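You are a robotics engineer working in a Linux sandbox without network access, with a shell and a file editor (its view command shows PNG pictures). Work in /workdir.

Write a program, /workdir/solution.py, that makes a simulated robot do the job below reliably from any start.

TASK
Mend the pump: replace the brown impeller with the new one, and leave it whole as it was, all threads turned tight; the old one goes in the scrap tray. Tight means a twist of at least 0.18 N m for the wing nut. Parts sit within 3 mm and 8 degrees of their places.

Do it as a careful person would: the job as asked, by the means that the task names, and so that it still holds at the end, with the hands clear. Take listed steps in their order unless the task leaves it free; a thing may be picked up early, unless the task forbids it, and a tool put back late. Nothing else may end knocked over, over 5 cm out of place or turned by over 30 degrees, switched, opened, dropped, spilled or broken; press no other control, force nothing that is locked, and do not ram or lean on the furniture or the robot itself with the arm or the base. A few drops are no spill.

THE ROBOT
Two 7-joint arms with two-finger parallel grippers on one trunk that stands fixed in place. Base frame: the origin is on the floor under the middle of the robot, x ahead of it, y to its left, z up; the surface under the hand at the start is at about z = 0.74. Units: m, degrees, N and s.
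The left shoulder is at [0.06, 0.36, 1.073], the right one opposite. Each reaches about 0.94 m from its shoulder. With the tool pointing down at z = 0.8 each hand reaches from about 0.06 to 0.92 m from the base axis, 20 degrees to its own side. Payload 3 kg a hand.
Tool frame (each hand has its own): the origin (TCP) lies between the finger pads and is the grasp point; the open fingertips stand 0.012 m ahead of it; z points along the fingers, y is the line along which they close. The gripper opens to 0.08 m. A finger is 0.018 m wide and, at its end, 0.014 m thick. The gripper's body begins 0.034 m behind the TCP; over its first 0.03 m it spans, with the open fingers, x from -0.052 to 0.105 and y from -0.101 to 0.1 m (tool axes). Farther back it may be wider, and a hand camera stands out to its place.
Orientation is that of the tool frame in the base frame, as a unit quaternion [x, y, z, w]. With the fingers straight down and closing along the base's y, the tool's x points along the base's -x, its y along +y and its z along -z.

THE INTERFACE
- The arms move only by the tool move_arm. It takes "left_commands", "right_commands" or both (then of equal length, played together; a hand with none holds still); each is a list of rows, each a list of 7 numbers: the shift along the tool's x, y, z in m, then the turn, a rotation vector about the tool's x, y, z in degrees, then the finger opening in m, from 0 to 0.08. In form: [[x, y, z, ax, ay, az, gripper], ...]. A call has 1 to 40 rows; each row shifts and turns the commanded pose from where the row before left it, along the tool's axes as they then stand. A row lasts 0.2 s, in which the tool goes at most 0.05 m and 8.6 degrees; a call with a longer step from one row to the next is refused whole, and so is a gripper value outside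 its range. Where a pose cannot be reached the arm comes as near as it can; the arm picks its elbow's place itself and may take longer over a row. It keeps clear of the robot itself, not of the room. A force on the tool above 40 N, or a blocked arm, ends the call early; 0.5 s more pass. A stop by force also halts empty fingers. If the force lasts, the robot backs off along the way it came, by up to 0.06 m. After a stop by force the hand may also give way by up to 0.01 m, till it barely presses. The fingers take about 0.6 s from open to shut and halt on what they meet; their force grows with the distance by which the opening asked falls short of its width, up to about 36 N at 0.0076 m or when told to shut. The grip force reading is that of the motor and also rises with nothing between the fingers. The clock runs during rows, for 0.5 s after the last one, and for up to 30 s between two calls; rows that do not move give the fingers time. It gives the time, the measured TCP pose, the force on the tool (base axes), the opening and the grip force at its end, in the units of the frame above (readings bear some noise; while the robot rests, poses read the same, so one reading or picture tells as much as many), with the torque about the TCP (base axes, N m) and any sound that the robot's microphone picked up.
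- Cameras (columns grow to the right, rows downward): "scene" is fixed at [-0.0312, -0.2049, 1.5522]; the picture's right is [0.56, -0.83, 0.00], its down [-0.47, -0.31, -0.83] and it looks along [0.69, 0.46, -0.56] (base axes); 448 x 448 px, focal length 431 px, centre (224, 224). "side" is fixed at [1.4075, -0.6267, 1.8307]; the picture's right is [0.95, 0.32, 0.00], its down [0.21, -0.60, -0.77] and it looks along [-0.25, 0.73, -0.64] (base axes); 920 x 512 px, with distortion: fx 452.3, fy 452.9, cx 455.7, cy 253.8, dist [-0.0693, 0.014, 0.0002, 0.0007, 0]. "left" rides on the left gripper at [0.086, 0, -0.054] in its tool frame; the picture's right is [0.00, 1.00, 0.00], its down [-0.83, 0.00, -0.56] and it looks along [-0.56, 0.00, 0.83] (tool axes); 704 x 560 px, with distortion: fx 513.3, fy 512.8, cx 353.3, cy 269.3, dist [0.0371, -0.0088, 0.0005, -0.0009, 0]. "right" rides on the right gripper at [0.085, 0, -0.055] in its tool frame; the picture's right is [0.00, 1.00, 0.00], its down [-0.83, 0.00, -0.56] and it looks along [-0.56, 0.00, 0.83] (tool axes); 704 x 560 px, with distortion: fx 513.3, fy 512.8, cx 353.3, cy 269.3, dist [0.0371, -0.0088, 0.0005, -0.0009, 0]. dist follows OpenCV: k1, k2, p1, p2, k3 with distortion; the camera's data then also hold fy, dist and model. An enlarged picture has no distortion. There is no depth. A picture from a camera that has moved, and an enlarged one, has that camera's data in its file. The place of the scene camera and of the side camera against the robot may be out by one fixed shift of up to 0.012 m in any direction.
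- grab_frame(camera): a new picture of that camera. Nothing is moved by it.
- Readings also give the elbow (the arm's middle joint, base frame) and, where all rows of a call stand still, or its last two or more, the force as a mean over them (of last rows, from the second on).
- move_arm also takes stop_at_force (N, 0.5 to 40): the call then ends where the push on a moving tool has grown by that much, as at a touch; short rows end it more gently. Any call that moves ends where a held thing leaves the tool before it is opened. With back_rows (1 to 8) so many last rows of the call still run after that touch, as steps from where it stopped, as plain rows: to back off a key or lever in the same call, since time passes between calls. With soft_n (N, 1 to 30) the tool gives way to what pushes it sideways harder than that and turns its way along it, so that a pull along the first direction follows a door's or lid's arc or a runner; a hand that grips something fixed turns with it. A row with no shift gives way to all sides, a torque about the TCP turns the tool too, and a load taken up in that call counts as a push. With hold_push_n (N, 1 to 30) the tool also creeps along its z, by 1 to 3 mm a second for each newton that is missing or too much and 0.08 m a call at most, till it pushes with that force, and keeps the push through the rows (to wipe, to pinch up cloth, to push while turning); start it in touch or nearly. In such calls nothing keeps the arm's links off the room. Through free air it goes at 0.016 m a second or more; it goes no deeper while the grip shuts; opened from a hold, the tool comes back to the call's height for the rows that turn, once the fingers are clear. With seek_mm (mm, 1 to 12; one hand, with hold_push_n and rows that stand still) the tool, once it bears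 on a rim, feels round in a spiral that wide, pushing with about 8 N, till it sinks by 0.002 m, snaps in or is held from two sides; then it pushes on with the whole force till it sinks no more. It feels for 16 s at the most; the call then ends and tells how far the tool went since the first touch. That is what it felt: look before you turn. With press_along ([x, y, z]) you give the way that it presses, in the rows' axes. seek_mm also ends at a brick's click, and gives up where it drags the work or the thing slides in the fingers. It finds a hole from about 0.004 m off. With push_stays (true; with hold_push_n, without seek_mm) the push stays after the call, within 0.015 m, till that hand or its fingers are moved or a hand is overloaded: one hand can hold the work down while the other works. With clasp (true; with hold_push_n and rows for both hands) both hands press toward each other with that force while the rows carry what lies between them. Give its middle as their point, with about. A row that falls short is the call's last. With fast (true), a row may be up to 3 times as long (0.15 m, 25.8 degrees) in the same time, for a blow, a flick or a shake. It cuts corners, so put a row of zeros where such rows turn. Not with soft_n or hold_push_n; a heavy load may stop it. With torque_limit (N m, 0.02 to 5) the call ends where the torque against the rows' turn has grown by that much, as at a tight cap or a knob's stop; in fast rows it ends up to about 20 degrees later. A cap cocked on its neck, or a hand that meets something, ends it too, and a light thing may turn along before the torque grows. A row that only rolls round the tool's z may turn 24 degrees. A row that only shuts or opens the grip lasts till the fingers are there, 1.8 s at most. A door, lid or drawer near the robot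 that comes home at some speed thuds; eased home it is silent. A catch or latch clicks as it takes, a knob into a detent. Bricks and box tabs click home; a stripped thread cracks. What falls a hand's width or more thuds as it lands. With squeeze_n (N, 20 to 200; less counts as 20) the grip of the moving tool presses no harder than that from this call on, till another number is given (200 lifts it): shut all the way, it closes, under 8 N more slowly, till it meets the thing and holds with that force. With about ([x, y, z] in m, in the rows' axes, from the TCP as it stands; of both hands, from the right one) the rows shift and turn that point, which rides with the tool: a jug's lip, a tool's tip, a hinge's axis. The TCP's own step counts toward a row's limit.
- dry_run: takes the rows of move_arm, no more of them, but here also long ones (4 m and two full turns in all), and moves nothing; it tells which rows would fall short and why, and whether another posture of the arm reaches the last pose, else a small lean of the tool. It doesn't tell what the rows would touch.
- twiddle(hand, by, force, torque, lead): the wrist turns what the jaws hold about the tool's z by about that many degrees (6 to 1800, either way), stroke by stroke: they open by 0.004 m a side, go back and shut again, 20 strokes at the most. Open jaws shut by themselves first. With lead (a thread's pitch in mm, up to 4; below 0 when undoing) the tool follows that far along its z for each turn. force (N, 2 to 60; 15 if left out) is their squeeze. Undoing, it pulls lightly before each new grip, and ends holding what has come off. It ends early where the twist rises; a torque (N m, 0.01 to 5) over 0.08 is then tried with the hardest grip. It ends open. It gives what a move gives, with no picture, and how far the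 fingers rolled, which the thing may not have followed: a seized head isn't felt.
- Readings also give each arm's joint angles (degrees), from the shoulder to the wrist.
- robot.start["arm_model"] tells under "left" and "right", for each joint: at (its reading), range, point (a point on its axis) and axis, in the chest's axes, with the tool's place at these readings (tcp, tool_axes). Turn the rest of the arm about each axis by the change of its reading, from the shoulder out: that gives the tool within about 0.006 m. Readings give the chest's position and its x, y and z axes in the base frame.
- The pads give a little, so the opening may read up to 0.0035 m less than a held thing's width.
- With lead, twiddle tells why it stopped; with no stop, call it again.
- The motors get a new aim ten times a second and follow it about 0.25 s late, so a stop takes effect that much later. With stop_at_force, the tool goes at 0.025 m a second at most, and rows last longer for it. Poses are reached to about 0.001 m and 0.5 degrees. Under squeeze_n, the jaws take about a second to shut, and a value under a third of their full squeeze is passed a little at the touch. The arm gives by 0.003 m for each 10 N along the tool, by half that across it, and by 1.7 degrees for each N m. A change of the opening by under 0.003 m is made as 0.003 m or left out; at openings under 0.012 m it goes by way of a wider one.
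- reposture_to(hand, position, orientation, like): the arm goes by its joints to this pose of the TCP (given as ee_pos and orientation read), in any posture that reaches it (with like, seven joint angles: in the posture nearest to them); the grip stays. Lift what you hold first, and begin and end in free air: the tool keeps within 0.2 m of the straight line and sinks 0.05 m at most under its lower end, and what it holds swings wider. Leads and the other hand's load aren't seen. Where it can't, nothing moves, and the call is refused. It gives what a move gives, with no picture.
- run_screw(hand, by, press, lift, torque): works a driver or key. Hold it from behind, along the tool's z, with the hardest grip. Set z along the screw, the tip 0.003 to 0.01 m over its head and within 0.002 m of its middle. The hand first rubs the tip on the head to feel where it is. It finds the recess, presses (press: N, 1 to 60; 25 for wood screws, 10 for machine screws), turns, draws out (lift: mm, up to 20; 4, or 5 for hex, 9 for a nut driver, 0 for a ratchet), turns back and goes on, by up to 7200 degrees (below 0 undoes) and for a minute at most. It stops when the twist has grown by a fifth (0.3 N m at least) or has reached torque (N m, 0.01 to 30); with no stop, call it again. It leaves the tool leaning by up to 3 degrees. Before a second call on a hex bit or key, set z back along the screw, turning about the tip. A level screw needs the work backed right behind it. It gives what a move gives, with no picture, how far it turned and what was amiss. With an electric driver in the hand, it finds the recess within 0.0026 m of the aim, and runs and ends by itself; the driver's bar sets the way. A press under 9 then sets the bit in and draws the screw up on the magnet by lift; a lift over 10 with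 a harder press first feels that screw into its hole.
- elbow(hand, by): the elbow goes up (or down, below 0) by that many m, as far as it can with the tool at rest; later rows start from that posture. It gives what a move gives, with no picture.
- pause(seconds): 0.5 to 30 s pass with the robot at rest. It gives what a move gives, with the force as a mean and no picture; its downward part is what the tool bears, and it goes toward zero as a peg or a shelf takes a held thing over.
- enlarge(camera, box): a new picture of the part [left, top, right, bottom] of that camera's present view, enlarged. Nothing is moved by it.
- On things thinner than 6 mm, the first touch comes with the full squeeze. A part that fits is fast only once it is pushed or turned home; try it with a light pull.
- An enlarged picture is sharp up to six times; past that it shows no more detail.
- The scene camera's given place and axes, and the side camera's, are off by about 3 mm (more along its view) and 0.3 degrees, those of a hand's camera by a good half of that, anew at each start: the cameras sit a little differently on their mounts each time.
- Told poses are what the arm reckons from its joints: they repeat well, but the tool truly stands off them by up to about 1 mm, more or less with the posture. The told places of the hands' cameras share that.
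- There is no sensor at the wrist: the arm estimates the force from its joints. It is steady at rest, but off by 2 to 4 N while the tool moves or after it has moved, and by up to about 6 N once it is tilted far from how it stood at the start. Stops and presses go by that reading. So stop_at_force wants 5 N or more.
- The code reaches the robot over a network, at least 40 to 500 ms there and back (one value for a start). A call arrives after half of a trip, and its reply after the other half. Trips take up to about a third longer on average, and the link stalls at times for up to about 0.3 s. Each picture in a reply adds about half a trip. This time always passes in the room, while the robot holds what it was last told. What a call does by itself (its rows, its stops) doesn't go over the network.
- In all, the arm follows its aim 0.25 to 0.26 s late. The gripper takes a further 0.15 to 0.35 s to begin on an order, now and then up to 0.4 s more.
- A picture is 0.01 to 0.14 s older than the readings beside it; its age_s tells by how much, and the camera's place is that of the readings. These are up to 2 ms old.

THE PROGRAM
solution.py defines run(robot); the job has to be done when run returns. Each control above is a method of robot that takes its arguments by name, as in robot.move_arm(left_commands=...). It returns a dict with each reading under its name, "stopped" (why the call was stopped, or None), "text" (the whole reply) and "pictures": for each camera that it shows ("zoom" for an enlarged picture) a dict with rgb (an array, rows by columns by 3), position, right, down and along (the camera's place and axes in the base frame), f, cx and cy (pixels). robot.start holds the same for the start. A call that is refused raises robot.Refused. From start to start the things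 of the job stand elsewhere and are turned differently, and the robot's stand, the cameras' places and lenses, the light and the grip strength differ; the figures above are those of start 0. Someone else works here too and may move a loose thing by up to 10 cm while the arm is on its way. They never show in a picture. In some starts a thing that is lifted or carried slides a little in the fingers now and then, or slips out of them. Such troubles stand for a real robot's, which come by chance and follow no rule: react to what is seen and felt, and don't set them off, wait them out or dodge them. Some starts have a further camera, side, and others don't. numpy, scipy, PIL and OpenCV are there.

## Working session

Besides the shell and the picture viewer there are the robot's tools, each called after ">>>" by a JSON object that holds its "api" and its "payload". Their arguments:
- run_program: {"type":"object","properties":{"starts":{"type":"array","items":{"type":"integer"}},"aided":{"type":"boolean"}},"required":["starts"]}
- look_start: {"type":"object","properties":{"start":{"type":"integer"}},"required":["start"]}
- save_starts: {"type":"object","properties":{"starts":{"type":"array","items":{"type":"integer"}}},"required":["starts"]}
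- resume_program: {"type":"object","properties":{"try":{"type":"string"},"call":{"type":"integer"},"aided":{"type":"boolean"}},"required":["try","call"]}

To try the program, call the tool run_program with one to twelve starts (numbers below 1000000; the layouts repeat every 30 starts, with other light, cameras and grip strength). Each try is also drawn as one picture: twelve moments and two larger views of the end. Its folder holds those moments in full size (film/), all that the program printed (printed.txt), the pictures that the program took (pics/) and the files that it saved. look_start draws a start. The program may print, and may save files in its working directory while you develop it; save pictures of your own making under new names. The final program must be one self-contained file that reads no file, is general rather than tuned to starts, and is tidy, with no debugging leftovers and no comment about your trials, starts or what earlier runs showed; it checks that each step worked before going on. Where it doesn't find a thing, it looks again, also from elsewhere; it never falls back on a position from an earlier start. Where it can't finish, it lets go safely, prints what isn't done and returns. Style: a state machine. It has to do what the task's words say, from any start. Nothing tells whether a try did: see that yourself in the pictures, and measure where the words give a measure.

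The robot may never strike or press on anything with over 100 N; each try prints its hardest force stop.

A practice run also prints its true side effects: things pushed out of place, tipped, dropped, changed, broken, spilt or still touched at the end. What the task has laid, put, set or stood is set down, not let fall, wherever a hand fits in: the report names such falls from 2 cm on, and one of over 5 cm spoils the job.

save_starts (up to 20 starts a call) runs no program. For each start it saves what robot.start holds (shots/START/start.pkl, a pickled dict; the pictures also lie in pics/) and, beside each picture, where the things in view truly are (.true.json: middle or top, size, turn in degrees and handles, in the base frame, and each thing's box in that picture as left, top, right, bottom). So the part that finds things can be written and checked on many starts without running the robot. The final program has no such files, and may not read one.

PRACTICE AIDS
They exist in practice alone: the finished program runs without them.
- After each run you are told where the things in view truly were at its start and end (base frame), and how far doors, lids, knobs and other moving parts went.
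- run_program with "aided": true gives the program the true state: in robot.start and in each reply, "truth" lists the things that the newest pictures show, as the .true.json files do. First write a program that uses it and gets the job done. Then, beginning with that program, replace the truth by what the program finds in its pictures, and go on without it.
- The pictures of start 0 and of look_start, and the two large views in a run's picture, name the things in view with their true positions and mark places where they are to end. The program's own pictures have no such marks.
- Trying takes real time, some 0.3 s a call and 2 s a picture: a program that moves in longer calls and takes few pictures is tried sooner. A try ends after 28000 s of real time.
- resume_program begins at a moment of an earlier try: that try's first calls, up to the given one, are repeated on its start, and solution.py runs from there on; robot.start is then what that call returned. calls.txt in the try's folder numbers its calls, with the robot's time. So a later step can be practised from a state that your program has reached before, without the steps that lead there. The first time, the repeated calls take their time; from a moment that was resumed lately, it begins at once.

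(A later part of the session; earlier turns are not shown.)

>>> {"api": "run_program", "payload": {"starts": [100,101,102,103,104,105,106,107,108,116]}}

```text
start 100: the program ran to its end; ended at 134 s after 104 calls; force stops 0; side effects: none; picture: runs/050_start100/film.png
truly, at the start (base frame, m): drain pump motor middle [0.726, 0.207, 0.784], turned -109.0 degrees; impeller middle [0.721, 0.006, 0.762], turned 101.0 degrees; pump housing middle [0.725, 0.207, 0.832], turned -109.0 degrees; wing nut middle [0.773, 0.19, 0.817], turned -109.0 degrees; wing nut middle [0.71, 0.261, 0.817], turned -109.0 degrees; wing nut middle [0.68, 0.174, 0.817], turned -109.0 degrees; scrap tray top [0.781, -0.141, 0.754], turned -88.0 degrees; scrap tray middle [0.781, -0.141, 0.761], turned -88.0 degrees; green parts board middle [0.731, 0.148, 0.745], turned -88.0 degrees
truly, at the end (base frame, m): drain pump motor middle [0.726, 0.207, 0.784], turned -109.0 degrees; impeller middle [0.721, 0.006, 0.762], turned 101.0 degrees; pump housing middle [0.725, 0.207, 0.832], turned -109.0 degrees; wing nut middle [0.773, 0.19, 0.817], turned -109.0 degrees; wing nut middle [0.71, 0.261, 0.817], turned -109.0 degrees; wing nut middle [0.68, 0.174, 0.817], turned -109.0 degrees; scrap tray top [0.781, -0.141, 0.754], turned -88.0 degrees
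take_off_nuts: the pump was not where it had been
take_off_nuts: the pump was not where it had been
take_off_nuts: the fingers do not drop over the wings of wing nut 1
take_off_nuts: the fingers do not drop over the wings of wing nut 1
take_off_nuts: the pump was not where it had been
take_off_nuts: the fingers do not drop over the wings of wing nut 1
Not done: take off the wing nuts; take off the housing; pull off the brown impeller; lay the brown impeller in the scrap tray; set the new impeller on the shaft; press the new impeller home; put the housing back; put the wing nuts back and turn them tight; put the pump back in its place; check the finished pump.

start 101: the program ran to its end; ended at 1451 s after 891 calls; force stops 0; side effects: none; picture: runs/050_start101/film.png
truly, at the start (base frame, m): drain pump motor middle [0.62, 0.141, 0.784], turned -143.0 degrees; impeller middle [0.617, -0.101, 0.762], turned -17.0 degrees; pump housing middle [0.62, 0.141, 0.832], turned -143.0 degrees; wing nut middle [0.65, 0.101, 0.817], turned -143.0 degrees; wing nut middle [0.638, 0.194, 0.817], turned -143.0 degrees; wing nut middle [0.564, 0.14, 0.817], turned -143.0 degrees; scrap tray top [0.677, -0.238, 0.754], turned -90.0 degrees; scrap tray middle [0.677, -0.238, 0.761], turned -90.0 degrees; green parts board middle [0.639, 0.052, 0.745], turned -90.0 degrees
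truly, at the end (base frame, m): drain pump motor middle [0.62, 0.141, 0.784], turned -144.0 degrees; impeller middle [0.618, 0.145, 0.816], turned 126.0 degrees; pump housing middle [0.62, 0.143, 0.832], turned -144.0 degrees; wing nut middle [0.65, 0.101, 0.817], turned -170.0 degrees; wing nut middle [0.638, 0.195, 0.817], turned -48.0 degrees; wing nut middle [0.564, 0.14, 0.817], turned -111.0 degrees; brown impeller middle [0.678, -0.24, 0.766], turned -118.0 degrees; scrap tray top [0.677, -0.238, 0.754], turned -90.0 degrees
fit_new_impeller: the new impeller slipped out of the fingers
The twist on wing nut 1 is 0.40 N m.
The twist on wing nut 2 is 0.34 N m.
The twist on wing nut 3 is 0.32 N m.
The pump is mended.

start 102: the program ran to its end; ended at 1728 s after 819 calls; force stops 0; side effects: none; picture: runs/050_start102/film.png
truly, at the start (base frame, m): drain pump motor middle [0.665, 0.132, 0.784], turned -106.0 degrees; impeller middle [0.552, -0.022, 0.762], turned -11.0 degrees; pump housing middle [0.664, 0.132, 0.832], turned -106.0 degrees; wing nut middle [0.713, 0.118, 0.817], turned -106.0 degrees; wing nut middle [0.646, 0.185, 0.817], turned -106.0 degrees; wing nut middle [0.621, 0.097, 0.817], turned -106.0 degrees; scrap tray top [0.674, -0.068, 0.754], turned -91.0 degrees; scrap tray middle [0.674, -0.068, 0.761], turned -91.0 degrees; green parts board middle [0.703, 0.165, 0.745], turned -90.0 degrees
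truly, at the end (base frame, m): drain pump motor middle [0.665, 0.133, 0.784], turned -106.0 degrees; impeller middle [0.661, 0.134, 0.816], turned -16.0 degrees; pump housing middle [0.664, 0.134, 0.832], turned -106.0 degrees; wing nut middle [0.713, 0.12, 0.817], turned -129.0 degrees; wing nut middle [0.646, 0.186, 0.817], turned -5.0 degrees; wing nut middle [0.621, 0.098, 0.817], turned -73.0 degrees; brown impeller middle [0.674, -0.068, 0.766], turned -39.0 degrees; scrap tray top [0.674, -0.068, 0.754], turned -91.0 degrees
put_on_nuts: the fingers missed the wing nut 1
put_on_nuts: the left hand cannot get at the wing nut 1
The twist on wing nut 2 is 0.29 N m.
The twist on wing nut 3 is 0.28 N m.
The twist on wing nut 1 is 0.31 N m.
The pump is mended.

start 103: the program ran to its end; ended at 1468 s after 831 calls; force stops 0; side effects: none; picture: runs/050_start103/film.png
truly, at the start (base frame, m): drain pump motor middle [0.793, 0.078, 0.784], turned -68.0 degrees; impeller middle [0.752, 0.318, 0.762], turned -20.0 degrees; pump housing middle [0.793, 0.077, 0.832], turned -68.0 degrees; wing nut middle [0.84, 0.096, 0.817], turned -68.0 degrees; wing nut middle [0.746, 0.108, 0.817], turned -68.0 degrees; wing nut middle [0.78, 0.023, 0.817], turned -68.0 degrees; scrap tray top [0.779, -0.091, 0.754], turned -91.0 degrees; scrap tray middle [0.779, -0.091, 0.761], turned -91.0 degrees; green parts board middle [0.743, 0.2, 0.745], turned -91.0 degrees
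truly, at the end (base frame, m): drain pump motor middle [0.794, 0.078, 0.784], turned -68.0 degrees; impeller middle [0.79, 0.076, 0.816], turned 112.0 degrees; pump housing middle [0.794, 0.077, 0.832], turned -68.0 degrees; wing nut middle [0.84, 0.097, 0.817], turned -96.0 degrees; wing nut middle [0.746, 0.108, 0.817], turned 28.0 degrees; wing nut middle [0.781, 0.023, 0.817], turned 148.0 degrees; brown impeller middle [0.785, -0.089, 0.766], turned 15.0 degrees; scrap tray top [0.779, -0.091, 0.754], turned -91.0 degrees
fit_new_impeller: the new impeller does not go onto the shaft
The twist on wing nut 1 is 0.31 N m.
The twist on wing nut 2 is 0.29 N m.
The twist on wing nut 3 is 0.30 N m.
The pump is mended.

start 104: the program ran to its end; ended at 1625 s after 948 calls; force stops 1, the hardest at 40 N; side effects: none; picture: runs/050_start104/film.png
truly, at the start (base frame, m): drain pump motor middle [0.758, 0.235, 0.784], turned -94.0 degrees; impeller middle [0.583, 0.023, 0.762], turned 38.0 degrees; pump housing middle [0.757, 0.235, 0.832], turned -94.0 degrees; wing nut middle [0.808, 0.232, 0.817], turned -94.0 degrees; wing nut middle [0.728, 0.283, 0.817], turned -94.0 degrees; wing nut middle [0.722, 0.192, 0.817], turned -94.0 degrees; scrap tray top [0.728, -0.043, 0.754], turned -89.0 degrees; scrap tray middle [0.728, -0.043, 0.761], turned -89.0 degrees; green parts board middle [0.683, 0.246, 0.745], turned -89.0 degrees
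truly, at the end (base frame, m): drain pump motor middle [0.758, 0.235, 0.784], turned -94.0 degrees; impeller middle [0.754, 0.235, 0.817], turned 86.0 degrees; pump housing middle [0.758, 0.236, 0.832], turned -94.0 degrees; wing nut middle [0.808, 0.232, 0.817], turned -126.0 degrees; wing nut middle [0.729, 0.283, 0.817], turned 0.0 degrees; wing nut middle [0.723, 0.192, 0.817], turned 118.0 degrees; brown impeller middle [0.729, -0.045, 0.766], turned -44.0 degrees; scrap tray top [0.728, -0.043, 0.754], turned -89.0 degrees
The twist on wing nut 1 is 0.30 N m.
The twist on wing nut 2 is 0.32 N m.
The twist on wing nut 3 is 0.29 N m.
The pump is mended.

start 105: the program ran to its end; ended at 1622 s after 838 calls; force stops 0; side effects: none; picture: runs/050_start105/film.png
truly, at the start (base frame, m): drain pump motor middle [0.751, -0.089, 0.784], turned -94.0 degrees; impeller middle [0.533, -0.093, 0.759], turned 0.0 degrees; pump housing middle [0.75, -0.089, 0.832], turned -94.0 degrees; wing nut middle [0.8, -0.093, 0.817], turned -94.0 degrees; wing nut middle [0.721, -0.041, 0.817], turned -94.0 degrees; wing nut middle [0.715, -0.133, 0.817], turned -94.0 degrees; scrap tray top [0.735, -0.254, 0.754], turned -90.0 degrees; green parts board middle [0.697, 0.037, 0.745], turned -90.0 degrees; scrap tray middle [0.735, -0.254, 0.761], turned -90.0 degrees
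truly, at the end (base frame, m): drain pump motor middle [0.75, -0.09, 0.784], turned -94.0 degrees; impeller middle [0.747, -0.09, 0.816], turned -4.0 degrees; pump housing middle [0.75, -0.09, 0.832], turned -94.0 degrees; wing nut middle [0.8, -0.094, 0.817], turned 60.0 degrees; wing nut middle [0.721, -0.042, 0.817], turned -3.0 degrees; wing nut middle [0.715, -0.134, 0.817], turned 114.0 degrees; brown impeller middle [0.736, -0.254, 0.766], turned -129.0 degrees; scrap tray top [0.735, -0.254, 0.754], turned -90.0 degrees
The twist on wing nut 1 is 0.34 N m.
The twist on wing nut 2 is 0.38 N m.
The twist on wing nut 3 is 0.29 N m.
The pump is mended.

start 106: the program ran to its end; ended at 1590 s after 914 calls; force stops 0; side effects: none; picture: runs/050_start106/film.png
truly, at the start (base frame, m): drain pump motor middle [0.711, 0.337, 0.784], turned -79.0 degrees; impeller middle [0.713, 0.045, 0.762], turned -88.0 degrees; pump housing middle [0.711, 0.336, 0.832], turned -79.0 degrees; wing nut middle [0.76, 0.346, 0.817], turned -79.0 degrees; wing nut middle [0.67, 0.375, 0.817], turned -79.0 degrees; wing nut middle [0.689, 0.285, 0.817], turned -79.0 degrees; scrap tray top [0.771, -0.055, 0.754], turned -89.0 degrees; scrap tray middle [0.771, -0.055, 0.761], turned -89.0 degrees; green parts board middle [0.725, 0.234, 0.745], turned -89.0 degrees
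truly, at the end (base frame, m): drain pump motor middle [0.712, 0.337, 0.784], turned -79.0 degrees; impeller middle [0.708, 0.336, 0.816], turned -78.0 degrees; pump housing middle [0.712, 0.337, 0.832], turned -79.0 degrees; wing nut middle [0.761, 0.347, 0.817], turned -109.0 degrees; wing nut middle [0.671, 0.375, 0.817], turned -155.0 degrees; wing nut middle [0.689, 0.286, 0.817], turned -52.0 degrees; brown impeller middle [0.777, -0.06, 0.766], turned 19.0 degrees; scrap tray top [0.771, -0.054, 0.754], turned -89.0 degrees
The twist on wing nut 1 is 0.36 N m.
The twist on wing nut 2 is 0.28 N m.
The twist on wing nut 3 is 0.34 N m.
The pump is mended.

start 107: the program ran to its end; ended at 1658 s after 924 calls; force stops 0; side effects: none; picture: runs/050_start107/film.png
truly, at the start (base frame, m): drain pump motor middle [0.75, 0.188, 0.784], turned -112.0 degrees; impeller middle [0.74, -0.108, 0.762], turned -95.0 degrees; pump housing middle [0.75, 0.188, 0.832], turned -112.0 degrees; wing nut middle [0.797, 0.17, 0.817], turned -112.0 degrees; wing nut middle [0.737, 0.243, 0.817], turned -112.0 degrees; wing nut middle [0.703, 0.158, 0.817], turned -112.0 degrees; scrap tray top [0.785, -0.2, 0.754], turned -90.0 degrees; scrap tray middle [0.785, -0.2, 0.761], turned -90.0 degrees; green parts board middle [0.745, 0.09, 0.745], turned -90.0 degrees
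truly, at the end (base frame, m): drain pump motor middle [0.751, 0.188, 0.784], turned -112.0 degrees; impeller middle [0.747, 0.189, 0.816], turned -22.0 degrees; pump housing middle [0.75, 0.188, 0.832], turned -112.0 degrees; wing nut middle [0.797, 0.169, 0.817], turned -144.0 degrees; wing nut middle [0.738, 0.243, 0.817], turned -15.0 degrees; wing nut middle [0.704, 0.157, 0.817], turned -82.0 degrees; brown impeller middle [0.784, -0.199, 0.766], turned -168.0 degrees; scrap tray top [0.785, -0.2, 0.754], turned -90.0 degrees
The twist on wing nut 1 is 0.35 N m.
The twist on wing nut 2 is 0.29 N m.
The twist on wing nut 3 is 0.28 N m.
The pump is mended.

start 108: the program ran to its end; ended at 1390 s after 846 calls; force stops 0; side effects: none; picture: runs/050_start108/film.png
truly, at the start (base frame, m): drain pump motor middle [0.713, 0.24, 0.784], turned -117.0 degrees; impeller middle [0.693, 0.023, 0.762], turned 81.0 degrees; pump housing middle [0.712, 0.24, 0.832], turned -117.0 degrees; wing nut middle [0.757, 0.217, 0.817], turned -117.0 degrees; wing nut middle [0.705, 0.296, 0.817], turned -117.0 degrees; wing nut middle [0.663, 0.214, 0.817], turned -117.0 degrees; scrap tray top [0.722, -0.155, 0.754], turned -92.0 degrees; scrap tray middle [0.722, -0.155, 0.761], turned -92.0 degrees; green parts board middle [0.692, 0.136, 0.745], turned -92.0 degrees
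truly, at the end (base frame, m): drain pump motor middle [0.712, 0.24, 0.784], turned -117.0 degrees; impeller middle [0.709, 0.242, 0.816], turned 153.0 degrees; pump housing middle [0.712, 0.241, 0.832], turned -117.0 degrees; wing nut middle [0.757, 0.217, 0.817], turned 37.0 degrees; wing nut middle [0.704, 0.295, 0.817], turned -21.0 degrees; wing nut middle [0.662, 0.214, 0.817], turned 99.0 degrees; brown impeller middle [0.717, -0.155, 0.766], turned -96.0 degrees; scrap tray top [0.722, -0.155, 0.754], turned -92.0 degrees
The twist on wing nut 1 is 0.34 N m.
The twist on wing nut 2 is 0.34 N m.
put_on_nuts: the wing nut 3 slipped out of the fingers
put_on_nuts: wing nut 3 does not go down to its thread
The twist on wing nut 3 is 0.29 N m.
The pump is mended.

start 116: the program ran to its end; ended at 1533 s after 834 calls; force stops 0; side effects: none; picture: runs/050_start116/film.png
truly, at the start (base frame, m): drain pump motor middle [0.685, 0.119, 0.784], turned -57.0 degrees; impeller middle [0.717, -0.016, 0.762], turned 64.0 degrees; pump housing middle [0.685, 0.118, 0.832], turned -57.0 degrees; wing nut middle [0.727, 0.146, 0.817], turned -57.0 degrees; wing nut middle [0.633, 0.14, 0.817], turned -57.0 degrees; wing nut middle [0.683, 0.063, 0.817], turned -57.0 degrees; scrap tray top [0.772, -0.136, 0.754], turned -89.0 degrees; scrap tray middle [0.772, -0.136, 0.761], turned -89.0 degrees; green parts board middle [0.727, 0.154, 0.745], turned -89.0 degrees
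truly, at the end (base frame, m): drain pump motor middle [0.686, 0.118, 0.784], turned -57.0 degrees; impeller middle [0.683, 0.116, 0.816], turned 123.0 degrees; pump housing middle [0.685, 0.117, 0.832], turned -57.0 degrees; wing nut middle [0.728, 0.145, 0.817], turned -94.0 degrees; wing nut middle [0.634, 0.139, 0.817], turned -146.0 degrees; wing nut middle [0.683, 0.062, 0.817], turned -28.0 degrees; brown impeller middle [0.767, -0.13, 0.766], turned 12.0 degrees; scrap tray top [0.772, -0.136, 0.754], turned -89.0 degrees
The twist on wing nut 1 is 0.32 N m.
The twist on wing nut 2 is 0.52 N m.
The twist on wing nut 3 is 0.30 N m.
The pump is mended.
```

```bash
cd /workdir && ls runs/050_start100 runs/050_start100/pics && cut -c1-200 runs/050_start100/calls.txt | head -120
```

```text
runs/050_start100:
calls.txt
film
film.png
pics
printed.txt
solution.py

runs/050_start100/pics:
000_left.json
000_left.png
000_right.json
000_right.png
000_scene.json
000_scene.png
000_side.json
000_side.png
004_left.json
004_left.png
006_left.json
006_left.png
009_left.json
009_left.png
011_left.json
011_left.png
013_left.json
013_left.png
016_left.json
016_left.png
020_left.json
020_left.png
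021_zoom.json
021_zoom.png
023_left.json
023_left.png
025_left.json
025_left.png
028_left.json
028_left.png
030_left.json
030_left.png
033_left.json
033_left.png
035_left.json
035_left.png
036_zoom.json
036_zoom.png
039_left.json
039_left.png
041_left.json
041_left.png
042_zoom.json
042_zoom.png
045_left.json
045_left.png
047_left.json
047_left.png
048_zoom.json
048_zoom.png
051_left.json
051_left.png
053_left.json
053_left.png
054_zoom.json
054_zoom.png
057_left.json
057_left.png
059_left.json
059_left.png
060_zoom.json
060_zoom.png
063_left.json
063_left.png
064_zoom.json
064_zoom.png
066_left.json
066_left.png
068_left.json
068_left.png
069_zoom.json
069_zoom.png
072_left.json
072_left.png
074_left.json
074_left.png
075_zoom.json
075_zoom.png
078_left.json
078_left.png
080_left.json
080_left.png
081_zoom.json
081_zoom.png
084_left.json
084_left.png
086_left.json
086_left.png
087_zoom.json
087_zoom.png
090_left.json
090_left.png
091_zoom.json
091_zoom.png
094_left.json
094_left.png
096_left.json
096_left.png
099_left.json
099_left.png
100_zoom.json
100_zoom.png
102_left.json
102_left.png
104_left.json
104_left.png
105_zoom.json
105_zoom.png
108_left.json
108_left.png
110_left.json
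110_left.png
111_zoom.json
111_zoom.png
113_left.json
113_left.png
116_left.json
116_left.png
117_zoom.json
117_zoom.png
119_left.json
119_left.png
121_left.json
121_left.png
122_zoom.json
122_zoom.png
1 3.4 s move_arm
2 5.6 s move_arm
3 5.7 s grab_frame
4 10.0 s move_arm
5 10.1 s grab_frame
6 15.3 s move_arm
7 15.4 s grab_frame
8 17.5 s move_arm
9 17.6 s grab_frame
10 19.7 s move_arm
11 19.8 s grab_frame
12 21.9 s move_arm
13 22.0 s grab_frame
14 24.3 s elbow
15 27.1 s move_arm
16 27.2 s grab_frame
17 27.5 s enlarge
18 29.8 s move_arm
19 29.9 s grab_frame
20 31.7 s move_arm
21 31.8 s grab_frame
22 35.8 s move_arm
23 35.9 s grab_frame
24 39.6 s move_arm
25 39.7 s grab_frame
26 43.6 s move_arm
27 43.7 s grab_frame
28 47.5 s move_arm
29 47.6 s grab_frame
30 47.9 s enlarge
31 50.1 s move_arm
32 50.3 s grab_frame
33 52.0 s move_arm
34 52.1 s grab_frame
35 53.1 s enlarge
36 55.4 s move_arm
37 55.5 s grab_frame
38 57.3 s move_arm
39 57.4 s grab_frame
40 58.3 s enlarge
41 60.6 s move_arm
42 60.8 s grab_frame
43 62.5 s move_arm
44 62.6 s grab_frame
45 63.6 s enlarge
46 65.9 s move_arm
47 66.0 s grab_frame
48 67.9 s move_arm
49 68.0 s grab_frame
50 68.9 s enlarge
51 70.9 s move_arm
52 71.0 s grab_frame
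53 71.3 s enlarge
54 73.6 s move_arm
55 73.7 s grab_frame
56 75.5 s move_arm
57 75.6 s grab_frame
58 76.6 s enlarge
59 78.9 s move_arm
60 79.0 s grab_frame
61 80.8 s move_arm
62 80.9 s grab_frame
63 81.8 s enlarge
64 84.1 s move_arm
65 84.2 s grab_frame
66 86.0 s move_arm
67 86.1 s grab_frame
68 87.1 s enlarge
69 89.4 s move_arm
70 89.5 s grab_frame
71 91.3 s move_arm
72 91.4 s grab_frame
73 92.3 s enlarge
74 96.0 s move_arm
75 96.1 s grab_frame
76 96.4 s enlarge
77 100.1 s move_arm
78 100.2 s grab_frame
79 104.2 s move_arm
80 104.3 s grab_frame
81 107.9 s move_arm
82 108.0 s grab_frame
83 108.3 s enlarge
84 110.6 s move_arm
85 110.7 s grab_frame
86 112.4 s move_arm
87 112.5 s grab_frame
88 113.5 s enlarge
89 115.8 s move_arm
90 115.9 s grab_frame
91 117.7 s move_arm
92 117.8 s grab_frame
93 118.7 s enlarge
94 121.0 s move_arm
95 121.1 s grab_frame
96 122.8 s move_arm
97 123.0 s grab_frame
98 123.9 s enlarge
99 126.2 s move_arm
100 126.3 s grab_frame
101 128.1 s move_arm
102 128.2 s grab_frame
103 129.1 s enlarge
104 134.3 s move_arm
```

View /workdir/runs/050_start100/film.png

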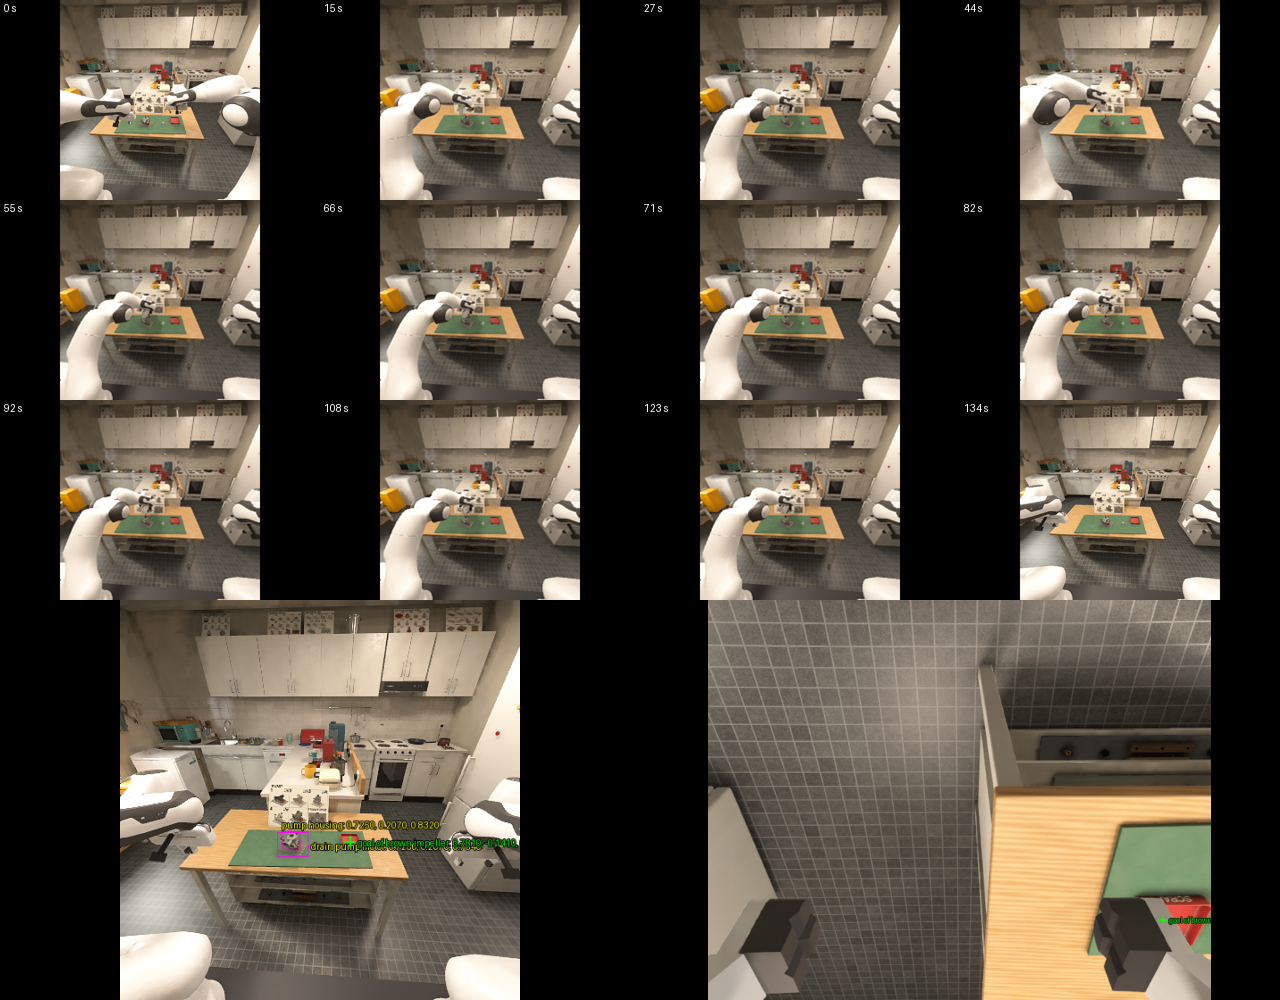

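```bash
cd /workdir && cat src/f_see.py
```

```text
# ---------------------------------------------------------------- looking and handling

WIDE = 0.044           # an opening that goes round a small part however it lies, or round an ear of the housing
TIPS, PAD = 0.0124, 0.009    # how far the fingertips stand ahead of the hand, and half their width
# The fingertips' height over a part's underside, and the least share of the part that is between them.
ON_THE_GROUND, BY_THE_TOP = ((0, 0.3), (5.5 * MM, 0.3)), (13 * MM, 0.14)
RIGHTINGS = ((180, -26, 50), (0, 43, -30))    # the hand's yaw, and its pitch to take a part and to stand it up


def is_sure(guess, score=0.6, overlap=0.4):
    return guess is not None and guess.score > score and guess.overlap > overlap and guess.support > 20


def on_tiptoe(point, yaw, pitch):
    """The pose of a leaning hand whose fingertips stand to both sides of `point`."""
    return upright(*point, yaw) @ pitched(pitch) @ pose((-np.sign(pitch) * PAD, 0, TIPS))


def levelled(frame, least=4.0):
    """The pose without a lean that is too small to be real."""
    return upright(*frame[:3, 3], heading(frame)) if lean(frame) < least else frame


class Worker:
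    """Finds, picks up and sets down the parts with either arm."""

    def __init__(self, robot):
        self.left, self.right = Arm(robot, 'left'), Arm(robot, 'right')
        self.arm = self.left
        self.bench = Bench()
        self.home = None
        self.setbacks = 0

    # -- getting about

    def other(self, arm):
        return self.right if arm is self.left else self.left

    @property
    def arms(self):
        """The working arm, then the helping one."""
        return self.arm, self.other(self.arm)

    def safe_height(self, arm):
        tops = [shape.top(frame) for shape, frame, _ in self.bench.others(arm.load)]
        hang = max(arm.aim[2, 3] - arm.load.shape.bottom(arm.aim @ arm.load.grip), 0.025) if arm.load else TIPS
        return max(tops, default=BOARD_Z + 0.12) + 0.02 + hang

    def travel(self, arm, goal):
        self.park(self.other(arm))
        arm.travel(goal, self.safe_height(arm))

    def park(self, arm):
        if distance(arm.parking, arm.aim) > 0.02:
            arm.travel(arm.parking, BOARD_Z + 0.25)

    def look(self, arm):
        view = arm.look()
        if arm.load:
            arm.load.pose = view.hand @ arm.load.grip
        self.bench.survey(view)
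        return view

    def look_down_on(self, arm, point, height, roll=0.0):
        """A picture with `point` in its middle, taken with the hand at least `height` above it."""
        height = max(height, self.safe_height(arm) - point[2])
        back = max(0.0, (height + 0.055) * np.tan(np.radians(29)) - 0.085)
        hand = upright(*point, arm.middle_yaw(point) + roll) @ pose((-back, 0, height))
        self.travel(arm, arm.within_reach(hand))
        return self.look(arm)

    def nearer_arm(self, point):
        return self.arm if self.arm.spare_reach(pose(point)) > -0.05 else self.other(self.arm)

    # -- finding

    def spot(self, view, part):
        """Looks for a loose part anywhere in the picture."""
        bench = self.bench
        shape = PUMP if part is bench.motor and bench.housing.place == 'pump' else part.shape
        others, evidence = bench.around(part), bench.evidence(view, part)
        seeds = bench.seeds(view, part, shape, evidence)
        if part.is_small:
            seeds += bench.on_flange(view, seeds, shape)
        step, sigma, tries = (15, spread(10, 2, 1, 15), 3) if part.is_small else (8, spread(20, 2, 0.3, 10), 6)
        guess = locate(view, shape, evidence, [part.turned(pose(seed), step) for seed in seeds], sigma, others, tries)
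        if part.attitudes and not is_sure(guess, 0.8 if part.is_small else 0.68):
            groups = [[upright(*seed, way) @ attitude for attitude in part.attitudes for way in range(0, 360, 20)]
                      for seed in seeds]
            leaning = locate(view, shape, evidence, groups, spread(10, 6, 12, 15), others, 3 * tries + 1)
            if leaning and (not guess or leaning.score > guess.score + 0.05):
                guess = leaning
        if part is bench.housing:
            perched = self.spot_on_studs(view)
            if not is_sure(guess, 0.55, 0.25) or is_sure(perched, guess.score, 0.25):
                guess = perched
        shown('spot ' + part.name, view, guess)  # dev
        return guess if is_sure(guess, 0.45 if part is bench.tray else 0.5, 0.25 if part.attitudes else 0.35) else None

    def spot_on_studs(self, view):
        """Looks for the housing on top of the motor, where its colour doesn't tell it apart."""
        housing, offsets = self.bench.housing, (-0.01, 0, 0.01)
        frames = [self.bench.seat(housing) @ upright(x, y, z, yaw)
                  for x, y, z, yaw in product(offsets, offsets, (0.004, STUD_TOP - HOUSING_SEAT), (-15, 0, 15))]
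        guess = best_fit(view, HOUSING, frames, spread(10, 10, 6, 15), (((8, 5, 3), 5), ((3, 2, 1), 1)), ())
        guess.overlap = colour_share(view, guess, housing.colour, ())
        return guess

    def found(self, part, frame):
        bench = self.bench
        if part is bench.motor:
            if self.home is not None:
                moves = np.linalg.norm(carry(frame, STUDS) - carry(part.pose, STUDS), axis=1)
                if moves.min() > 0.02:  # carried off by someone, not turned about a stud by the hand
                    self.home = frame @ inverse(part.pose) @ self.home
            bench.put_motor(frame)
        elif part is bench.tray:
            part.pose = upright(*frame[:2, 3], BOARD_Z, heading(frame))
        else:
            part.pose = levelled(frame, 4 if part.is_small else 1.5)
        part.place = bench.place_of(part)

    def search_views(self, near):
        """The arms with their pictures: round the point `near` first, then all along the bench."""
        if near is not None:
            arm = self.nearer_arm(near)
            for roll in (30, -60, 120, -140):
                yield arm, self.look_down_on(arm, (*near[:2], BOARD_Z), 0.24, roll)
        for arm in self.arms:
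            side = np.sign(arm.shoulder[1])
            for x, y, height in ((0.42, 0.26, 0.43), (0.42, -0.02, 0.43), (0.6, 0.0, 0.3), (0.6, 0.22, 0.3),
                                 (0.6, 0.44, 0.3), (0.38, 0.36, 0.28), (0.38, 0.1, 0.28)):
                self.travel(arm, upright(x, side * y, BOARD_Z + height))
                yield arm, self.look(arm)

    def search(self, part):
        """Finds a part that is not where it was."""
        part.place = 'lost'
        for _, view in self.search_views(part.pose[:3, 3]):
            guess = self.spot(view, part)
            if guess and part.attitudes:
                guess = self.size_up(part, carry(guess.pose, part.shape.middle))
            if guess:
                return self.found(part, guess.pose)
        raise Trouble(f'the {part.name} is nowhere to be seen')

    def size_up(self, part, point):
        """Measures from three sides a part that rests near `point`, anyhow and on anything."""
        arm = self.nearer_arm(point)
        views = [self.look_down_on(arm, point, 0.1 if part.is_small else 0.16, roll) for roll in (115, 0, -115)]
        guesses = []
        for view in views:
            rough = self.spot(view, part)
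            if rough:
                ray = carry(rough.pose, part.shape.middle) - view.eye
                for level in (TABLE_Z, BOARD_Z, BOARD_Z + 0.005, part.shape.bottom(rough.pose)):
                    slid = pose(ray / ray[2] * (level - part.shape.bottom(rough.pose))) @ rough.pose
                    guesses.append(Guess(part.shape, slid, spread(5, 5, 10, 10)))
                    fit(guesses[-1:], views, (5, 3, 2, 1, 0.6), self.bench.around(part))
        best = max(guesses, key=lambda guess: guess.support, default=None)
        shown('size up ' + part.name, views[-1], best)  # dev
        return best if best and best.score > (0.5 if arm.calibrated else 0.35) else None

    def refit(self, views, part):
        """The part's pose adjusted to the pictures, if it still is about where it was."""
        others = self.bench.around(part)
        guess = Guess(part.shape, part.pose, part.doubt)
        fit([guess], views, (3, 2, 1, 0.6) if part.is_small else (5, 3, 2, 1), others)
        guess.overlap = colour_share(views[-1], guess, part.colour, others)
        shown('refit ' + part.name, views[-1], guess)  # dev
        return guess if is_sure(guess, 0.5 if part is self.bench.tray else 0.6, 0.3) else None

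    def sight(self, view, part):
        """Measures a loose part anew. If the picture doesn't show it, searches for it and returns False."""
        guess = self.refit([view], part) or self.spot(view, part)
        if guess is None:
            self.search(part)
        else:
            self.found(part, guess.pose)
        return guess is not None

    def fit_pump(self, view):
        """Adjusts the pump's pose to the picture. False if it isn't about where it was."""
        bench = self.bench
        closed = bench.housing.place == 'pump'
        others = bench.others(bench.motor, *[part for part in bench.seated() if closed and part not in bench.nuts])
        level = upright(*bench.motor.pose[:2, 3], BOARD_Z, heading(bench.motor.pose))
        whole = Guess(PUMP if closed else MOTOR, bench.motor.pose, spread(5, 1, 0.2, 4), level)
        fit([whole], [view], (4, 2, 1, 0.6), others)
        shown('pump', view, whole)  # dev
        if whole.score < 0.5 or whole.support < 60:
            return False
        bench.put_motor(whole.pose)
        if closed:
            motor = Guess(MOTOR, whole.pose, spread(0.5, 0.05, 0.03, 0.5))
            housing = Guess(HOUSING, bench.seat(bench.housing), spread(0.5, 0.05, 0.03, 0.5))
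            fit([motor, housing], [view], (1, 0.6), others)
            bench.put_motor(motor.pose)
            bench.housing.pose = housing.pose
        return True

    def sight_pump(self, view):
        """Measures the pump anew. If it is gone from its place, finds it and gives up the step."""
        motor, before = self.bench.motor, self.bench.motor.pose
        if self.fit_pump(view):
            return
        guess = self.spot(view, motor)
        if guess:
            self.found(motor, guess.pose)
        if not guess or not self.fit_pump(view):
            self.search(motor)
        elif distance(motor.pose, before) < 0.02:
            return
        raise Trouble('the pump was not where it had been')

    def calibrate_camera(self, arm, part, shape):
        """Finds how the camera sits on its mount from pictures of one thing with the wrist rolled round."""
        bench = self.bench
        height = max(shape.top(part.pose) + 0.06, self.safe_height(arm))
        place = arm.within_reach(upright(*part.pose[:2, 3], height))
        views = []
        for roll in (135, 45, -45, -135):
            self.travel(arm, place @ upright(0, 0, 0, arm.middle_yaw(place[:3, 3]) + roll))
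            views.append(self.look(arm))
        others = bench.others(part, bench.housing, bench.old) if shape is PUMP else bench.around(part)
        if lean(part.pose) < 1 and part.pose[2, 3] < BOARD_Z + 0.02:
            level = TABLE_Z if part.pose[2, 3] < (TABLE_Z + BOARD_Z) / 2 else BOARD_Z
            prior = upright(*part.pose[:2, 3], level, heading(part.pose))
            guess = Guess(shape, part.pose, spread(10, 0.3, 0.3, 8), prior)
        else:
            guess = Guess(shape, part.pose, spread(10, 4, 8, 8))
        mount = Guess(None, arm.correction, spread(2.5, 2.5, 0.2, 0.2), np.eye(4))
        fit([guess], views, (10, 7, 5, 3, 2, 1, 0.7), others, mount)
        shown('calibrate', views[1], guess); note('mount', arm.side, where(mount.pose), np.degrees(gap(mount.pose, np.eye(4))[3:]).round(2))  # dev
        if guess.score < 0.5:
            self.search(part)
            raise Trouble(f'the {part.name} could not be measured')
        arm.correction, arm.calibrated = mount.pose, True
        self.found(part, guess.pose)

    def sight_load(self, arm, view=None):
        """Measures how the part sits between the fingers. False if it can't be made out there."""
        part = arm.load
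        if view is None and part.is_small:
            view = arm.look(carry(arm.pose @ part.grip, part.shape.middle), 1.3 * part.shape.radius)
        view = view or self.look(arm)
        seen = view.from_hand()
        sigma = np.r_[np.array([2, 0.6, 1.2]) * MM, np.radians([1.5, 5, 1.5 if part.shape is NUT else 5])]
        guess = Guess(part.shape, part.grip, sigma)
        fit([guess], [seen], (2, 1, 0.6, 0.4) if part.is_small else (4, 2, 1, 0.6))
        if guess.score < 0.7:
            for pitch, slide in ((-24, 0), (-12, 0), (12, 0), (24, 0), (0, 3), (0, -3), (0, -8), (0, -14)):
                other = Guess(part.shape, raised(pitched(pitch), slide * MM) @ part.grip, 2.5 * sigma)
                fit([other], [seen], (6, 4, 2, 1, 0.6))
                guess = other if other.score > guess.score + 0.04 else guess
        shown('load ' + part.name, seen, guess); note('  grip moved', (gap(guess.pose, part.grip)[:3] * 1000).round(2), np.degrees(gap(guess.pose, part.grip)[3:]).round(1))  # dev
        if guess.score > 0.45:
            part.grip = guess.pose
        part.pose = view.hand @ part.grip
        return guess.score > 0.45

    # -- picking up

    def grasp_for(self, arm, part, frame=None, goals=()):
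        """The best pose of the hand on the standing part that also serves at one of the goals, or None."""
        frame = levelled(part.pose if frame is None else frame)
        if lean(frame) > LYING:
            return None
        obstacles = self.bench.obstacles(part)
        best, best_merit = None, -np.inf
        for rank, yaw in enumerate(part.grip_yaws):
            grip = upright(0, 0, part.grip_height, yaw)
            hand = frame @ grip
            if arm.reaches(hand) and (not goals or any(arm.reaches(goal @ grip) for goal in goals)):
                room = 0.02 if part.place == 'pump' else clearance(hand, part.opening, obstacles)
                twist = abs(arm.roll_of(hand) + 20 * np.sign(arm.middle_roll))
                merit = min(room, 0.02) - 0.0004 * rank - 0.00002 * twist
                if room > 0.003 and merit > best_merit:
                    best, best_merit = hand, merit
        return best

    def hover(self, arm, part, goals=()):
        """Brings the open hand over the part, wherever that now is. Returns the grasp."""
        for _ in range(6):
            grasp = self.grasp_for(arm, part, goals=goals)
            if grasp is None:
                raise Trouble(f'the {arm.side} hand cannot get at the {part.name}')
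            grip = inverse(part.pose) @ grasp
            arm.opening = part.opening
            self.travel(arm, grasp @ pose((0, 0, 0.07)))
            view, before = self.look(arm), part.pose
            if part.place == 'pump':
                self.sight_pump(view)
                return part.pose @ grip
< truncated lines 297-298 >
...np.linalg.norm(gap(part.pose, before)[3:]) < 0.2):
                arm.go(part.pose @ grip @ pose((0, 0, 0.028)))
                close = arm.look(part.middle, 1.4 * part.shape.radius) if part.is_small else self.look(arm)
                guess = self.refit([view, close], part)
                if guess and self.refit([close], part):
                    self.found(part, guess.pose)
                    return part.pose @ grip
        raise Trouble(f'the {part.name} does not keep still')

    def grasp(self, arm, part, goals=()):
        """Shuts the fingers on the part where it is."""
        self.shut_on(arm, part, levelled(self.hover(arm, part, goals)))

    def shut_on(self, arm, part, grasp):
        above = grasp @ pose((0, 0, 0.016))
        arm.line(above, 0.02).rest(2).run()
        arm.settle(above)
        if arm.lower(0.016) > 0.003:
            raise Trouble(f'the fingers met something beside the {part.name}')
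        arm.jaws(0).rest(2).run()
        note('grasp', part.name, arm.width, arm.force)  # dev
        if not part.fits_jaws(arm.width):
            raise Trouble(f'the fingers missed the {part.name}')
        part.grip = inverse(arm.pose) @ part.pose
        part.grip[1, 3] = 0

    def take(self, arm, part):
        arm.load, arm.least_width, part.place = part, 0.45 * min(arm.width, 0.015), 'hand'

    def pick(self, arm, part, goals=()):
        if not arm.calibrated:
            self.calibrate_camera(arm, part, part.shape)
        self.grasp(arm, part, goals)
        self.take(arm, part)
        arm.line(raised(arm.aim, 0.035), 0.012).rest(2).run()

    # -- setting down

    def places_for(self, part, wish):
        """Places on the bare board with room for the part, those with the least `wish(points)` first."""
        need = part.shape.radius + (0.018 if part.is_small else 0.008)
        room = self.bench.room(part)[::2, ::2]
        cells = GRID[::2, ::2][room >= need]
        cost = wish(cells) - 1.5 * np.minimum(room[room >= need] - need, 0.02)
        cost += 2 * np.maximum(np.linalg.norm(cells[:, :2] - self.arm.shoulder[:2], axis=1) - 0.7, 0)
        return cells[np.argsort(cost)]

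    def aside(self, part):
        """A wish for places near the pump that leave room to work on it and on the other parts."""
        bench = self.bench

        def too_near(cells, point, enough):
            return np.maximum(enough - np.linalg.norm(cells[:, :2] - point[:2], axis=1), 0)

        def wish(cells):
            cost = 0.5 * np.linalg.norm(cells[:, :2] - bench.motor.pose[:2, 3], axis=1)
            cost += 3 * too_near(cells, bench.motor.middle, 0.19)
            if part is bench.housing:
                return cost + sum(too_near(cells, other.middle, 0.17) for other in (bench.new, bench.tray)
                                  if other.place == 'bench')
            if bench.old.place == bench.housing.place == 'pump':
                for kept in self.places_for(bench.housing, self.aside(bench.housing))[:1]:
                    cost += 6 * too_near(cells, kept, 0.11)
            return cost
        return wish

    def drop_pose(self, arm, part, point, obstacles, enough=0.012):
        """The pose in which this arm can stand the part on `point`, or None."""
        best, best_merit = None, -np.inf
        for roll in range(-120, 121, 30):
            frame = upright(*point, arm.middle_yaw(point) + roll + heading(part.grip))
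            hand = frame @ inverse(part.grip)
            if arm.reaches(hand, 0.015):
                room = clearance(hand, part.opening, obstacles)
                merit = min(room, 0.03) - 0.00005 * abs(wrap(heading(hand) - heading(arm.aim)))
                if room >= enough and merit > best_merit:
                    best, best_merit = frame, merit
        return best

    def spare_place(self, arm, part, taker):
        """A pose on the bare board in which `arm` can stand the part and `taker` can pick it up."""
        obstacles = self.bench.obstacles(part)
        for enough in (0.012, 0.004):
            for point in self.places_for(part, self.aside(part)):
                if min(arm.spare_reach(pose(point)), taker.spare_reach(pose(point))) > 0.022:
                    frame = self.drop_pose(arm, part, point, obstacles, enough)
                    if frame is not None and self.grasp_for(taker, part, frame) is not None:
                        return frame
        self.bench.bare |= self.bench.board    # what was in the way may be gone: each place gets a new look
        raise Trouble(f'there is no room for the {part.name}')

    def put_aside(self, arm, taker=None):
        """Stands the part on the bare board."""
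        part = arm.load
        for _ in range(5):
            frame = self.spare_place(arm, part, taker or arm)
            self.travel(arm, raised(frame @ inverse(part.grip), 0.04))
            view = self.look(arm)
            if self.bench.room(part)[cell_of(frame[:3, 3])] > part.shape.radius:
                self.sight_load(arm, None if part.is_small else view)
                if self.set_down(arm, frame):
                    return
            self.bench.bare[np.linalg.norm(GRID - frame[:3, 3], axis=-1) < part.shape.radius] = False
        raise Trouble(f'the {part.name} could not be set down')

    def set_down(self, arm, frame):
        """Lowers the part into `frame` and lets go, unless it twice meets something on the way."""
        part = arm.load
        for _ in range(2):
            hand = frame @ inverse(part.grip)
            if lean(hand) > 4 and clearance(hand, part.opening, self.bench.obstacles(part, self.bench.tray)) < 0.003:
                hand = upright(*hand[:3, 3], heading(hand))
            arm.go(raised(hand, 0.03))
            short = arm.touch_down(hand, 0.8 * MM)
            note('set down', part.name, 'short', round(short * 1000, 1), arm.force, arm.width, where(frame))  # dev
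            if short < 0.007 or self.sight_load(arm) and part.pose[2, 3] - frame[2, 3] < 0.007:
                self.let_go(arm, part.opening, frame)
                return True
        arm.line(raised(arm.aim, 0.04)).rest(1).run()
        return False

    def let_go(self, arm, opening, frame):
        part, arm.load = arm.load, None
        self.found(part, frame)
        arm.jaws(opening).rest(1).line(raised(arm.aim, 0.045), 0.02).run()

    # -- parts that have fallen over or lie in a tight spot

    def righting(self, part, frame, obstacles):
        """Poses of the working hand in which it takes the lying part and stands it up, or None."""
        arm, way, ground = self.arm, bearing(frame[:3, 2]), part.shape.bottom(frame)
        on_edge = part.shape is NUT and abs(frame[2, 0]) > 0.5
        if lean(frame) < LYING or on_edge or abs(ground - BOARD_Z) > 0.003:
            return None
        point = np.r_[carry(frame, (0, 0, part.side_height))[:2], BOARD_Z]
        for yaw, first, second in RIGHTINGS:
            take, stand = (on_tiptoe(point, way + yaw, pitch) for pitch in (first, second))
            stand = raised(stand, ground - part.shape.bottom(stand @ inverse(take) @ frame))
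            if min(room_for(arm, hand, WIDE, obstacles) for hand in (take, stand)) > 0.003:
                return take, stand
        return None

    def pinch(self, arm, part, hand, opening, width):
        """Lowers the fingertips round the part and takes it up, if it is as wide as expected."""
        arm.opening = opening
        self.travel(arm, hand @ pose((0, 0, APPROACH)))
        above = raised(hand, 0.004) @ pose((0, 0, 0.004))
        if not arm.line(above, 0.01).rest(2).run(stop_at_force=GUARD_FORCE):
            raise Trouble(f'the hand met something beside the {part.name}')
        arm.settle(above)
        on_ground = carry(hand, (0, 0, -TIPS))[2] < part.shape.bottom(part.pose) + 0.0125
        height = arm.touch_down(hand, 0.009 * on_ground, 0.002)
        note('pinch height', round(height * 1000, 1), arm.force, where(hand))  # dev
        if height > 0.006:
            raise Trouble(f'the fingers met something beside the {part.name}')
        arm.rise(-0.5 * MM).rest(1).jaws(0).rest(2).run()
        note('pinch', part.name, arm.width, 'of', width, arm.force); arm.look()  # dev
        if arm.width < max(width - 0.006, 0.002):
            arm.jaws(opening).rest(2).rise(0.05, 0.01).run()
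            return False
        part.grip = inverse(arm.pose) @ part.pose
        self.take(arm, part)
        arm.line(raised(arm.aim, 0.006), 0.003).rise(0.03, 0.01).rest(2).run()
        return True

    def release(self, arm, hand):
        """Lowers the pinched part to the board and lets go; a part that leans little drops onto its foot."""
        arm.go(raised(hand, 0.012))
        arm.touch_down(hand, 0.5 * MM, 0.002)
        frame = arm.pose @ arm.load.grip
        note('release height', round((arm.pose[2, 3] - hand[2, 3]) * 1000, 1), arm.force, arm.width, where(frame)); arm.look()  # dev
        self.let_go(arm, WIDE, frame if lean(frame) > LYING else upright(*frame[:2, 3], BOARD_Z, heading(frame)))

    def rough_grasps(self, part):
        """The arms, poses and widths with which a small part can be pinched where it rests, the best first."""
        points = carry(part.pose, part.shape.points[::2])
        ground = points[:, 2].min()
        obstacles = self.bench.obstacles(part)
        obstacles = obstacles[np.linalg.norm(obstacles - part.middle, axis=1) < 0.33]
        options = []
        lifts = ON_THE_GROUND if lean(part.pose) > LYING else (*ON_THE_GROUND, BY_THE_TOP)
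        for (lift, share), yaw, pitch, ahead in product(lifts, range(0, 360, 15), (0, 15, 30, 45, -15, -26),
                                                        np.arange(-9, 10, 3) * MM):
            foot = carry(upright(*part.middle[:2], ground + lift, yaw), (ahead, 0, 0))
            hand = on_tiptoe(foot, yaw, pitch)
            x, y, z = carry(inverse(hand), points).T
            between = (abs(x) < PAD - 1.5 * MM) & (z > 1.5 * MM - TIPS)
            if between.mean() < share:
                continue
            ends = np.flatnonzero(between)[[y[between].argmin(), y[between].argmax()]]
            width, skew = np.ptp(y[ends]), np.hypot(np.ptp(x[ends]), np.ptp(z[ends]))
            wedge = np.ptp(y) - width
            hand = hand @ pose((0, (y.min() + y.max()) / 2, 0))
            in_the_way = obstacles[obstacles[:, 2] > ground + lift + 1.5 * MM]
            for arm in self.arms:
                room = room_for(arm, hand, np.ptp(y) + 0.007, in_the_way)
                if room > 0.002:
                    merit = min(room, 0.006) - 1.5 * wedge - 0.003 * skew / width - 0.00005 * abs(pitch)
                    options.append((merit - 0.002 * (arm is not self.arm), arm, hand, np.ptp(y) + 0.007))
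        return [option[1:] for option in sorted(options, key=lambda option: -option[0])]

    def open_place(self, arm, part, grasp):
        """The pose in which `arm` lays the pinched part where the working hand has room for it, or None."""
        obstacles = self.bench.obstacles(part)
        pivot = pose(-np.r_[part.middle[:2], part.shape.bottom(part.pose)])
        lying = resting(part.shape, 97, 90) if lean(part.pose) > LYING else np.eye(4)

        def handy(frame):
            return self.righting(part, frame, obstacles) or self.grasp_for(self.arm, part, frame) is not None

        for point in self.places_for(part, self.aside(part))[:300:3]:
            if min(arm.spare_reach(pose(point)), self.arm.spare_reach(pose(point))) > 0.03:
                for way in bearing(point - self.arm.shoulder) + np.array([90, -90, 60, -60, 120, -120]):
                    hand = upright(*point, way - bearing(part.pose[:3, 2])) @ pivot @ grasp
                    if room_for(arm, hand, WIDE, obstacles) > 0.005 and all(
                            handy(upright(*point, way + off) @ lying) for off in (0, -20, 20)):
                        return hand
        return None

    def move_out(self, part):
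        """Lays a small part where the working hand has room to take it or to stand it up."""
        for arm, grasp, opening in self.rough_grasps(part)[3 * self.setbacks::5][:12]:
            place = self.open_place(arm, part, grasp)
            if place is not None and self.shift(arm, part, (grasp, place), opening, 0):
                return
        raise Trouble(f'neither hand can get at the {part.name}')

    def turn_over(self, housing):
        """Takes the fallen housing by an ear and lowers it, to tip onto its flange."""
        obstacles = self.bench.obstacles(housing)
        options = []
        for arm, stud, pitch, flip in product(self.arms, STUDS, range(60, 141, 10), (0, 180)):
            grip = upright(*stud[:2], 2.5 * MM, bearing(stud)) @ pitched(pitch) @ upright(0, 0, 0.004, flip)
            grasp = housing.pose @ grip
            if grasp[2, 3] > BOARD_Z + 0.04 and room_for(arm, grasp, WIDE, obstacles) > 0.004:
                options.append((lean(grasp) + 2 * abs(pitch - 90) + abs(arm.roll_of(grasp)) / 20, arm, stud, grip))
        points = self.places_for(housing, self.aside(housing))[:600:30]
        for _, arm, stud, grip in sorted(options, key=lambda option: option[0])[self.setbacks:]:
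            ends = (upright(*point, yaw) @ resting(HOUSING, -tilt, -bearing(stud)) @ grip
                    for tilt, point, yaw in product((30, 42, 54, 80), points, range(0, 360, 30)))
            end = next((end for end in ends if lean(end) < 51 and abs(arm.roll_of(end)) < 110
                        and room_for(arm, end, WIDE, obstacles) > 0.01), None)
            if end is not None and self.shift(arm, housing, (housing.pose @ grip, end), WIDE, 0.022):
                return
        raise Trouble('neither hand can get at the housing')

    def shift(self, arm, part, hands, opening, width):
        """Pinches the part with the hand in the first pose and releases it in the second. False if out of reach."""
        self.travel(arm, upright(*hands[0][:2, 3], self.safe_height(arm), heading(hands[0])))
        if not all(arm.can_go(hand) for hand in hands):
            return False
        if self.pinch(arm, part, hands[0], opening, width):
            self.travel(arm, raised(hands[1], 0.03))
            self.release(arm, hands[1])
        return True

    def tidy_up(self, part, here=True):
        """Stands a fallen part up, `here` if it can, or moves it to where that and a grasp are possible."""
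        guess = self.size_up(part, part.middle)
        if guess is None:
            return self.search(part)
        self.found(part, guess.pose)
        if self.grasp_for(self.arm, part) is not None:
            return
        if not part.is_small:
            return self.turn_over(part)
        poses = self.righting(part, part.pose, self.bench.obstacles(part))
        if not (here and poses and all(self.arm.can_go(hand) for hand in poses)):
            self.move_out(part)
        elif self.pinch(self.arm, part, poses[0], WIDE, part.side_width):
            self.release(self.arm, poses[1])
```

```bash
cd /workdir && cat tmp/mont2.py; python3 tmp/mont2.py 050_start100 4 400 4 6 9 11 13 16 20 21 23 25 35 36
```

```text
import sys
from PIL import Image, ImageDraw
d,cols,w=sys.argv[1],int(sys.argv[2]),int(sys.argv[3]); h=int(w*0.8)
import glob
files=[f for n in sys.argv[4:] for f in sorted(glob.glob(f'/workdir/runs/{d}/pics/{n}_*.png'))]
M=Image.new('RGB',(cols*w,-(-len(files)//cols)*h))
for i,f in enumerate(files):
    im=Image.open(f).convert('RGB').resize((w,h)); ImageDraw.Draw(im).text((4,4),f.split('/')[-1],fill=(255,255,0)); M.paste(im,(i%cols*w,i//cols*h))
M.save('/workdir/tmp/m.png')Traceback (most recent call last):
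    fh = fp.fileno()
         ^^^^^^^^^
AttributeError: '_idat' object has no attribute 'fileno'

During handling of the above exception, another exception occurred:

Traceback (most recent call last):
  File "/workdir/tmp/mont2.py", line 9, in <module>
    M.save('/workdir/tmp/m.png')
    ~~~~~~^^^^^^^^^^^^^^^^^^^^^^
ValueError: cannot write empty image
```

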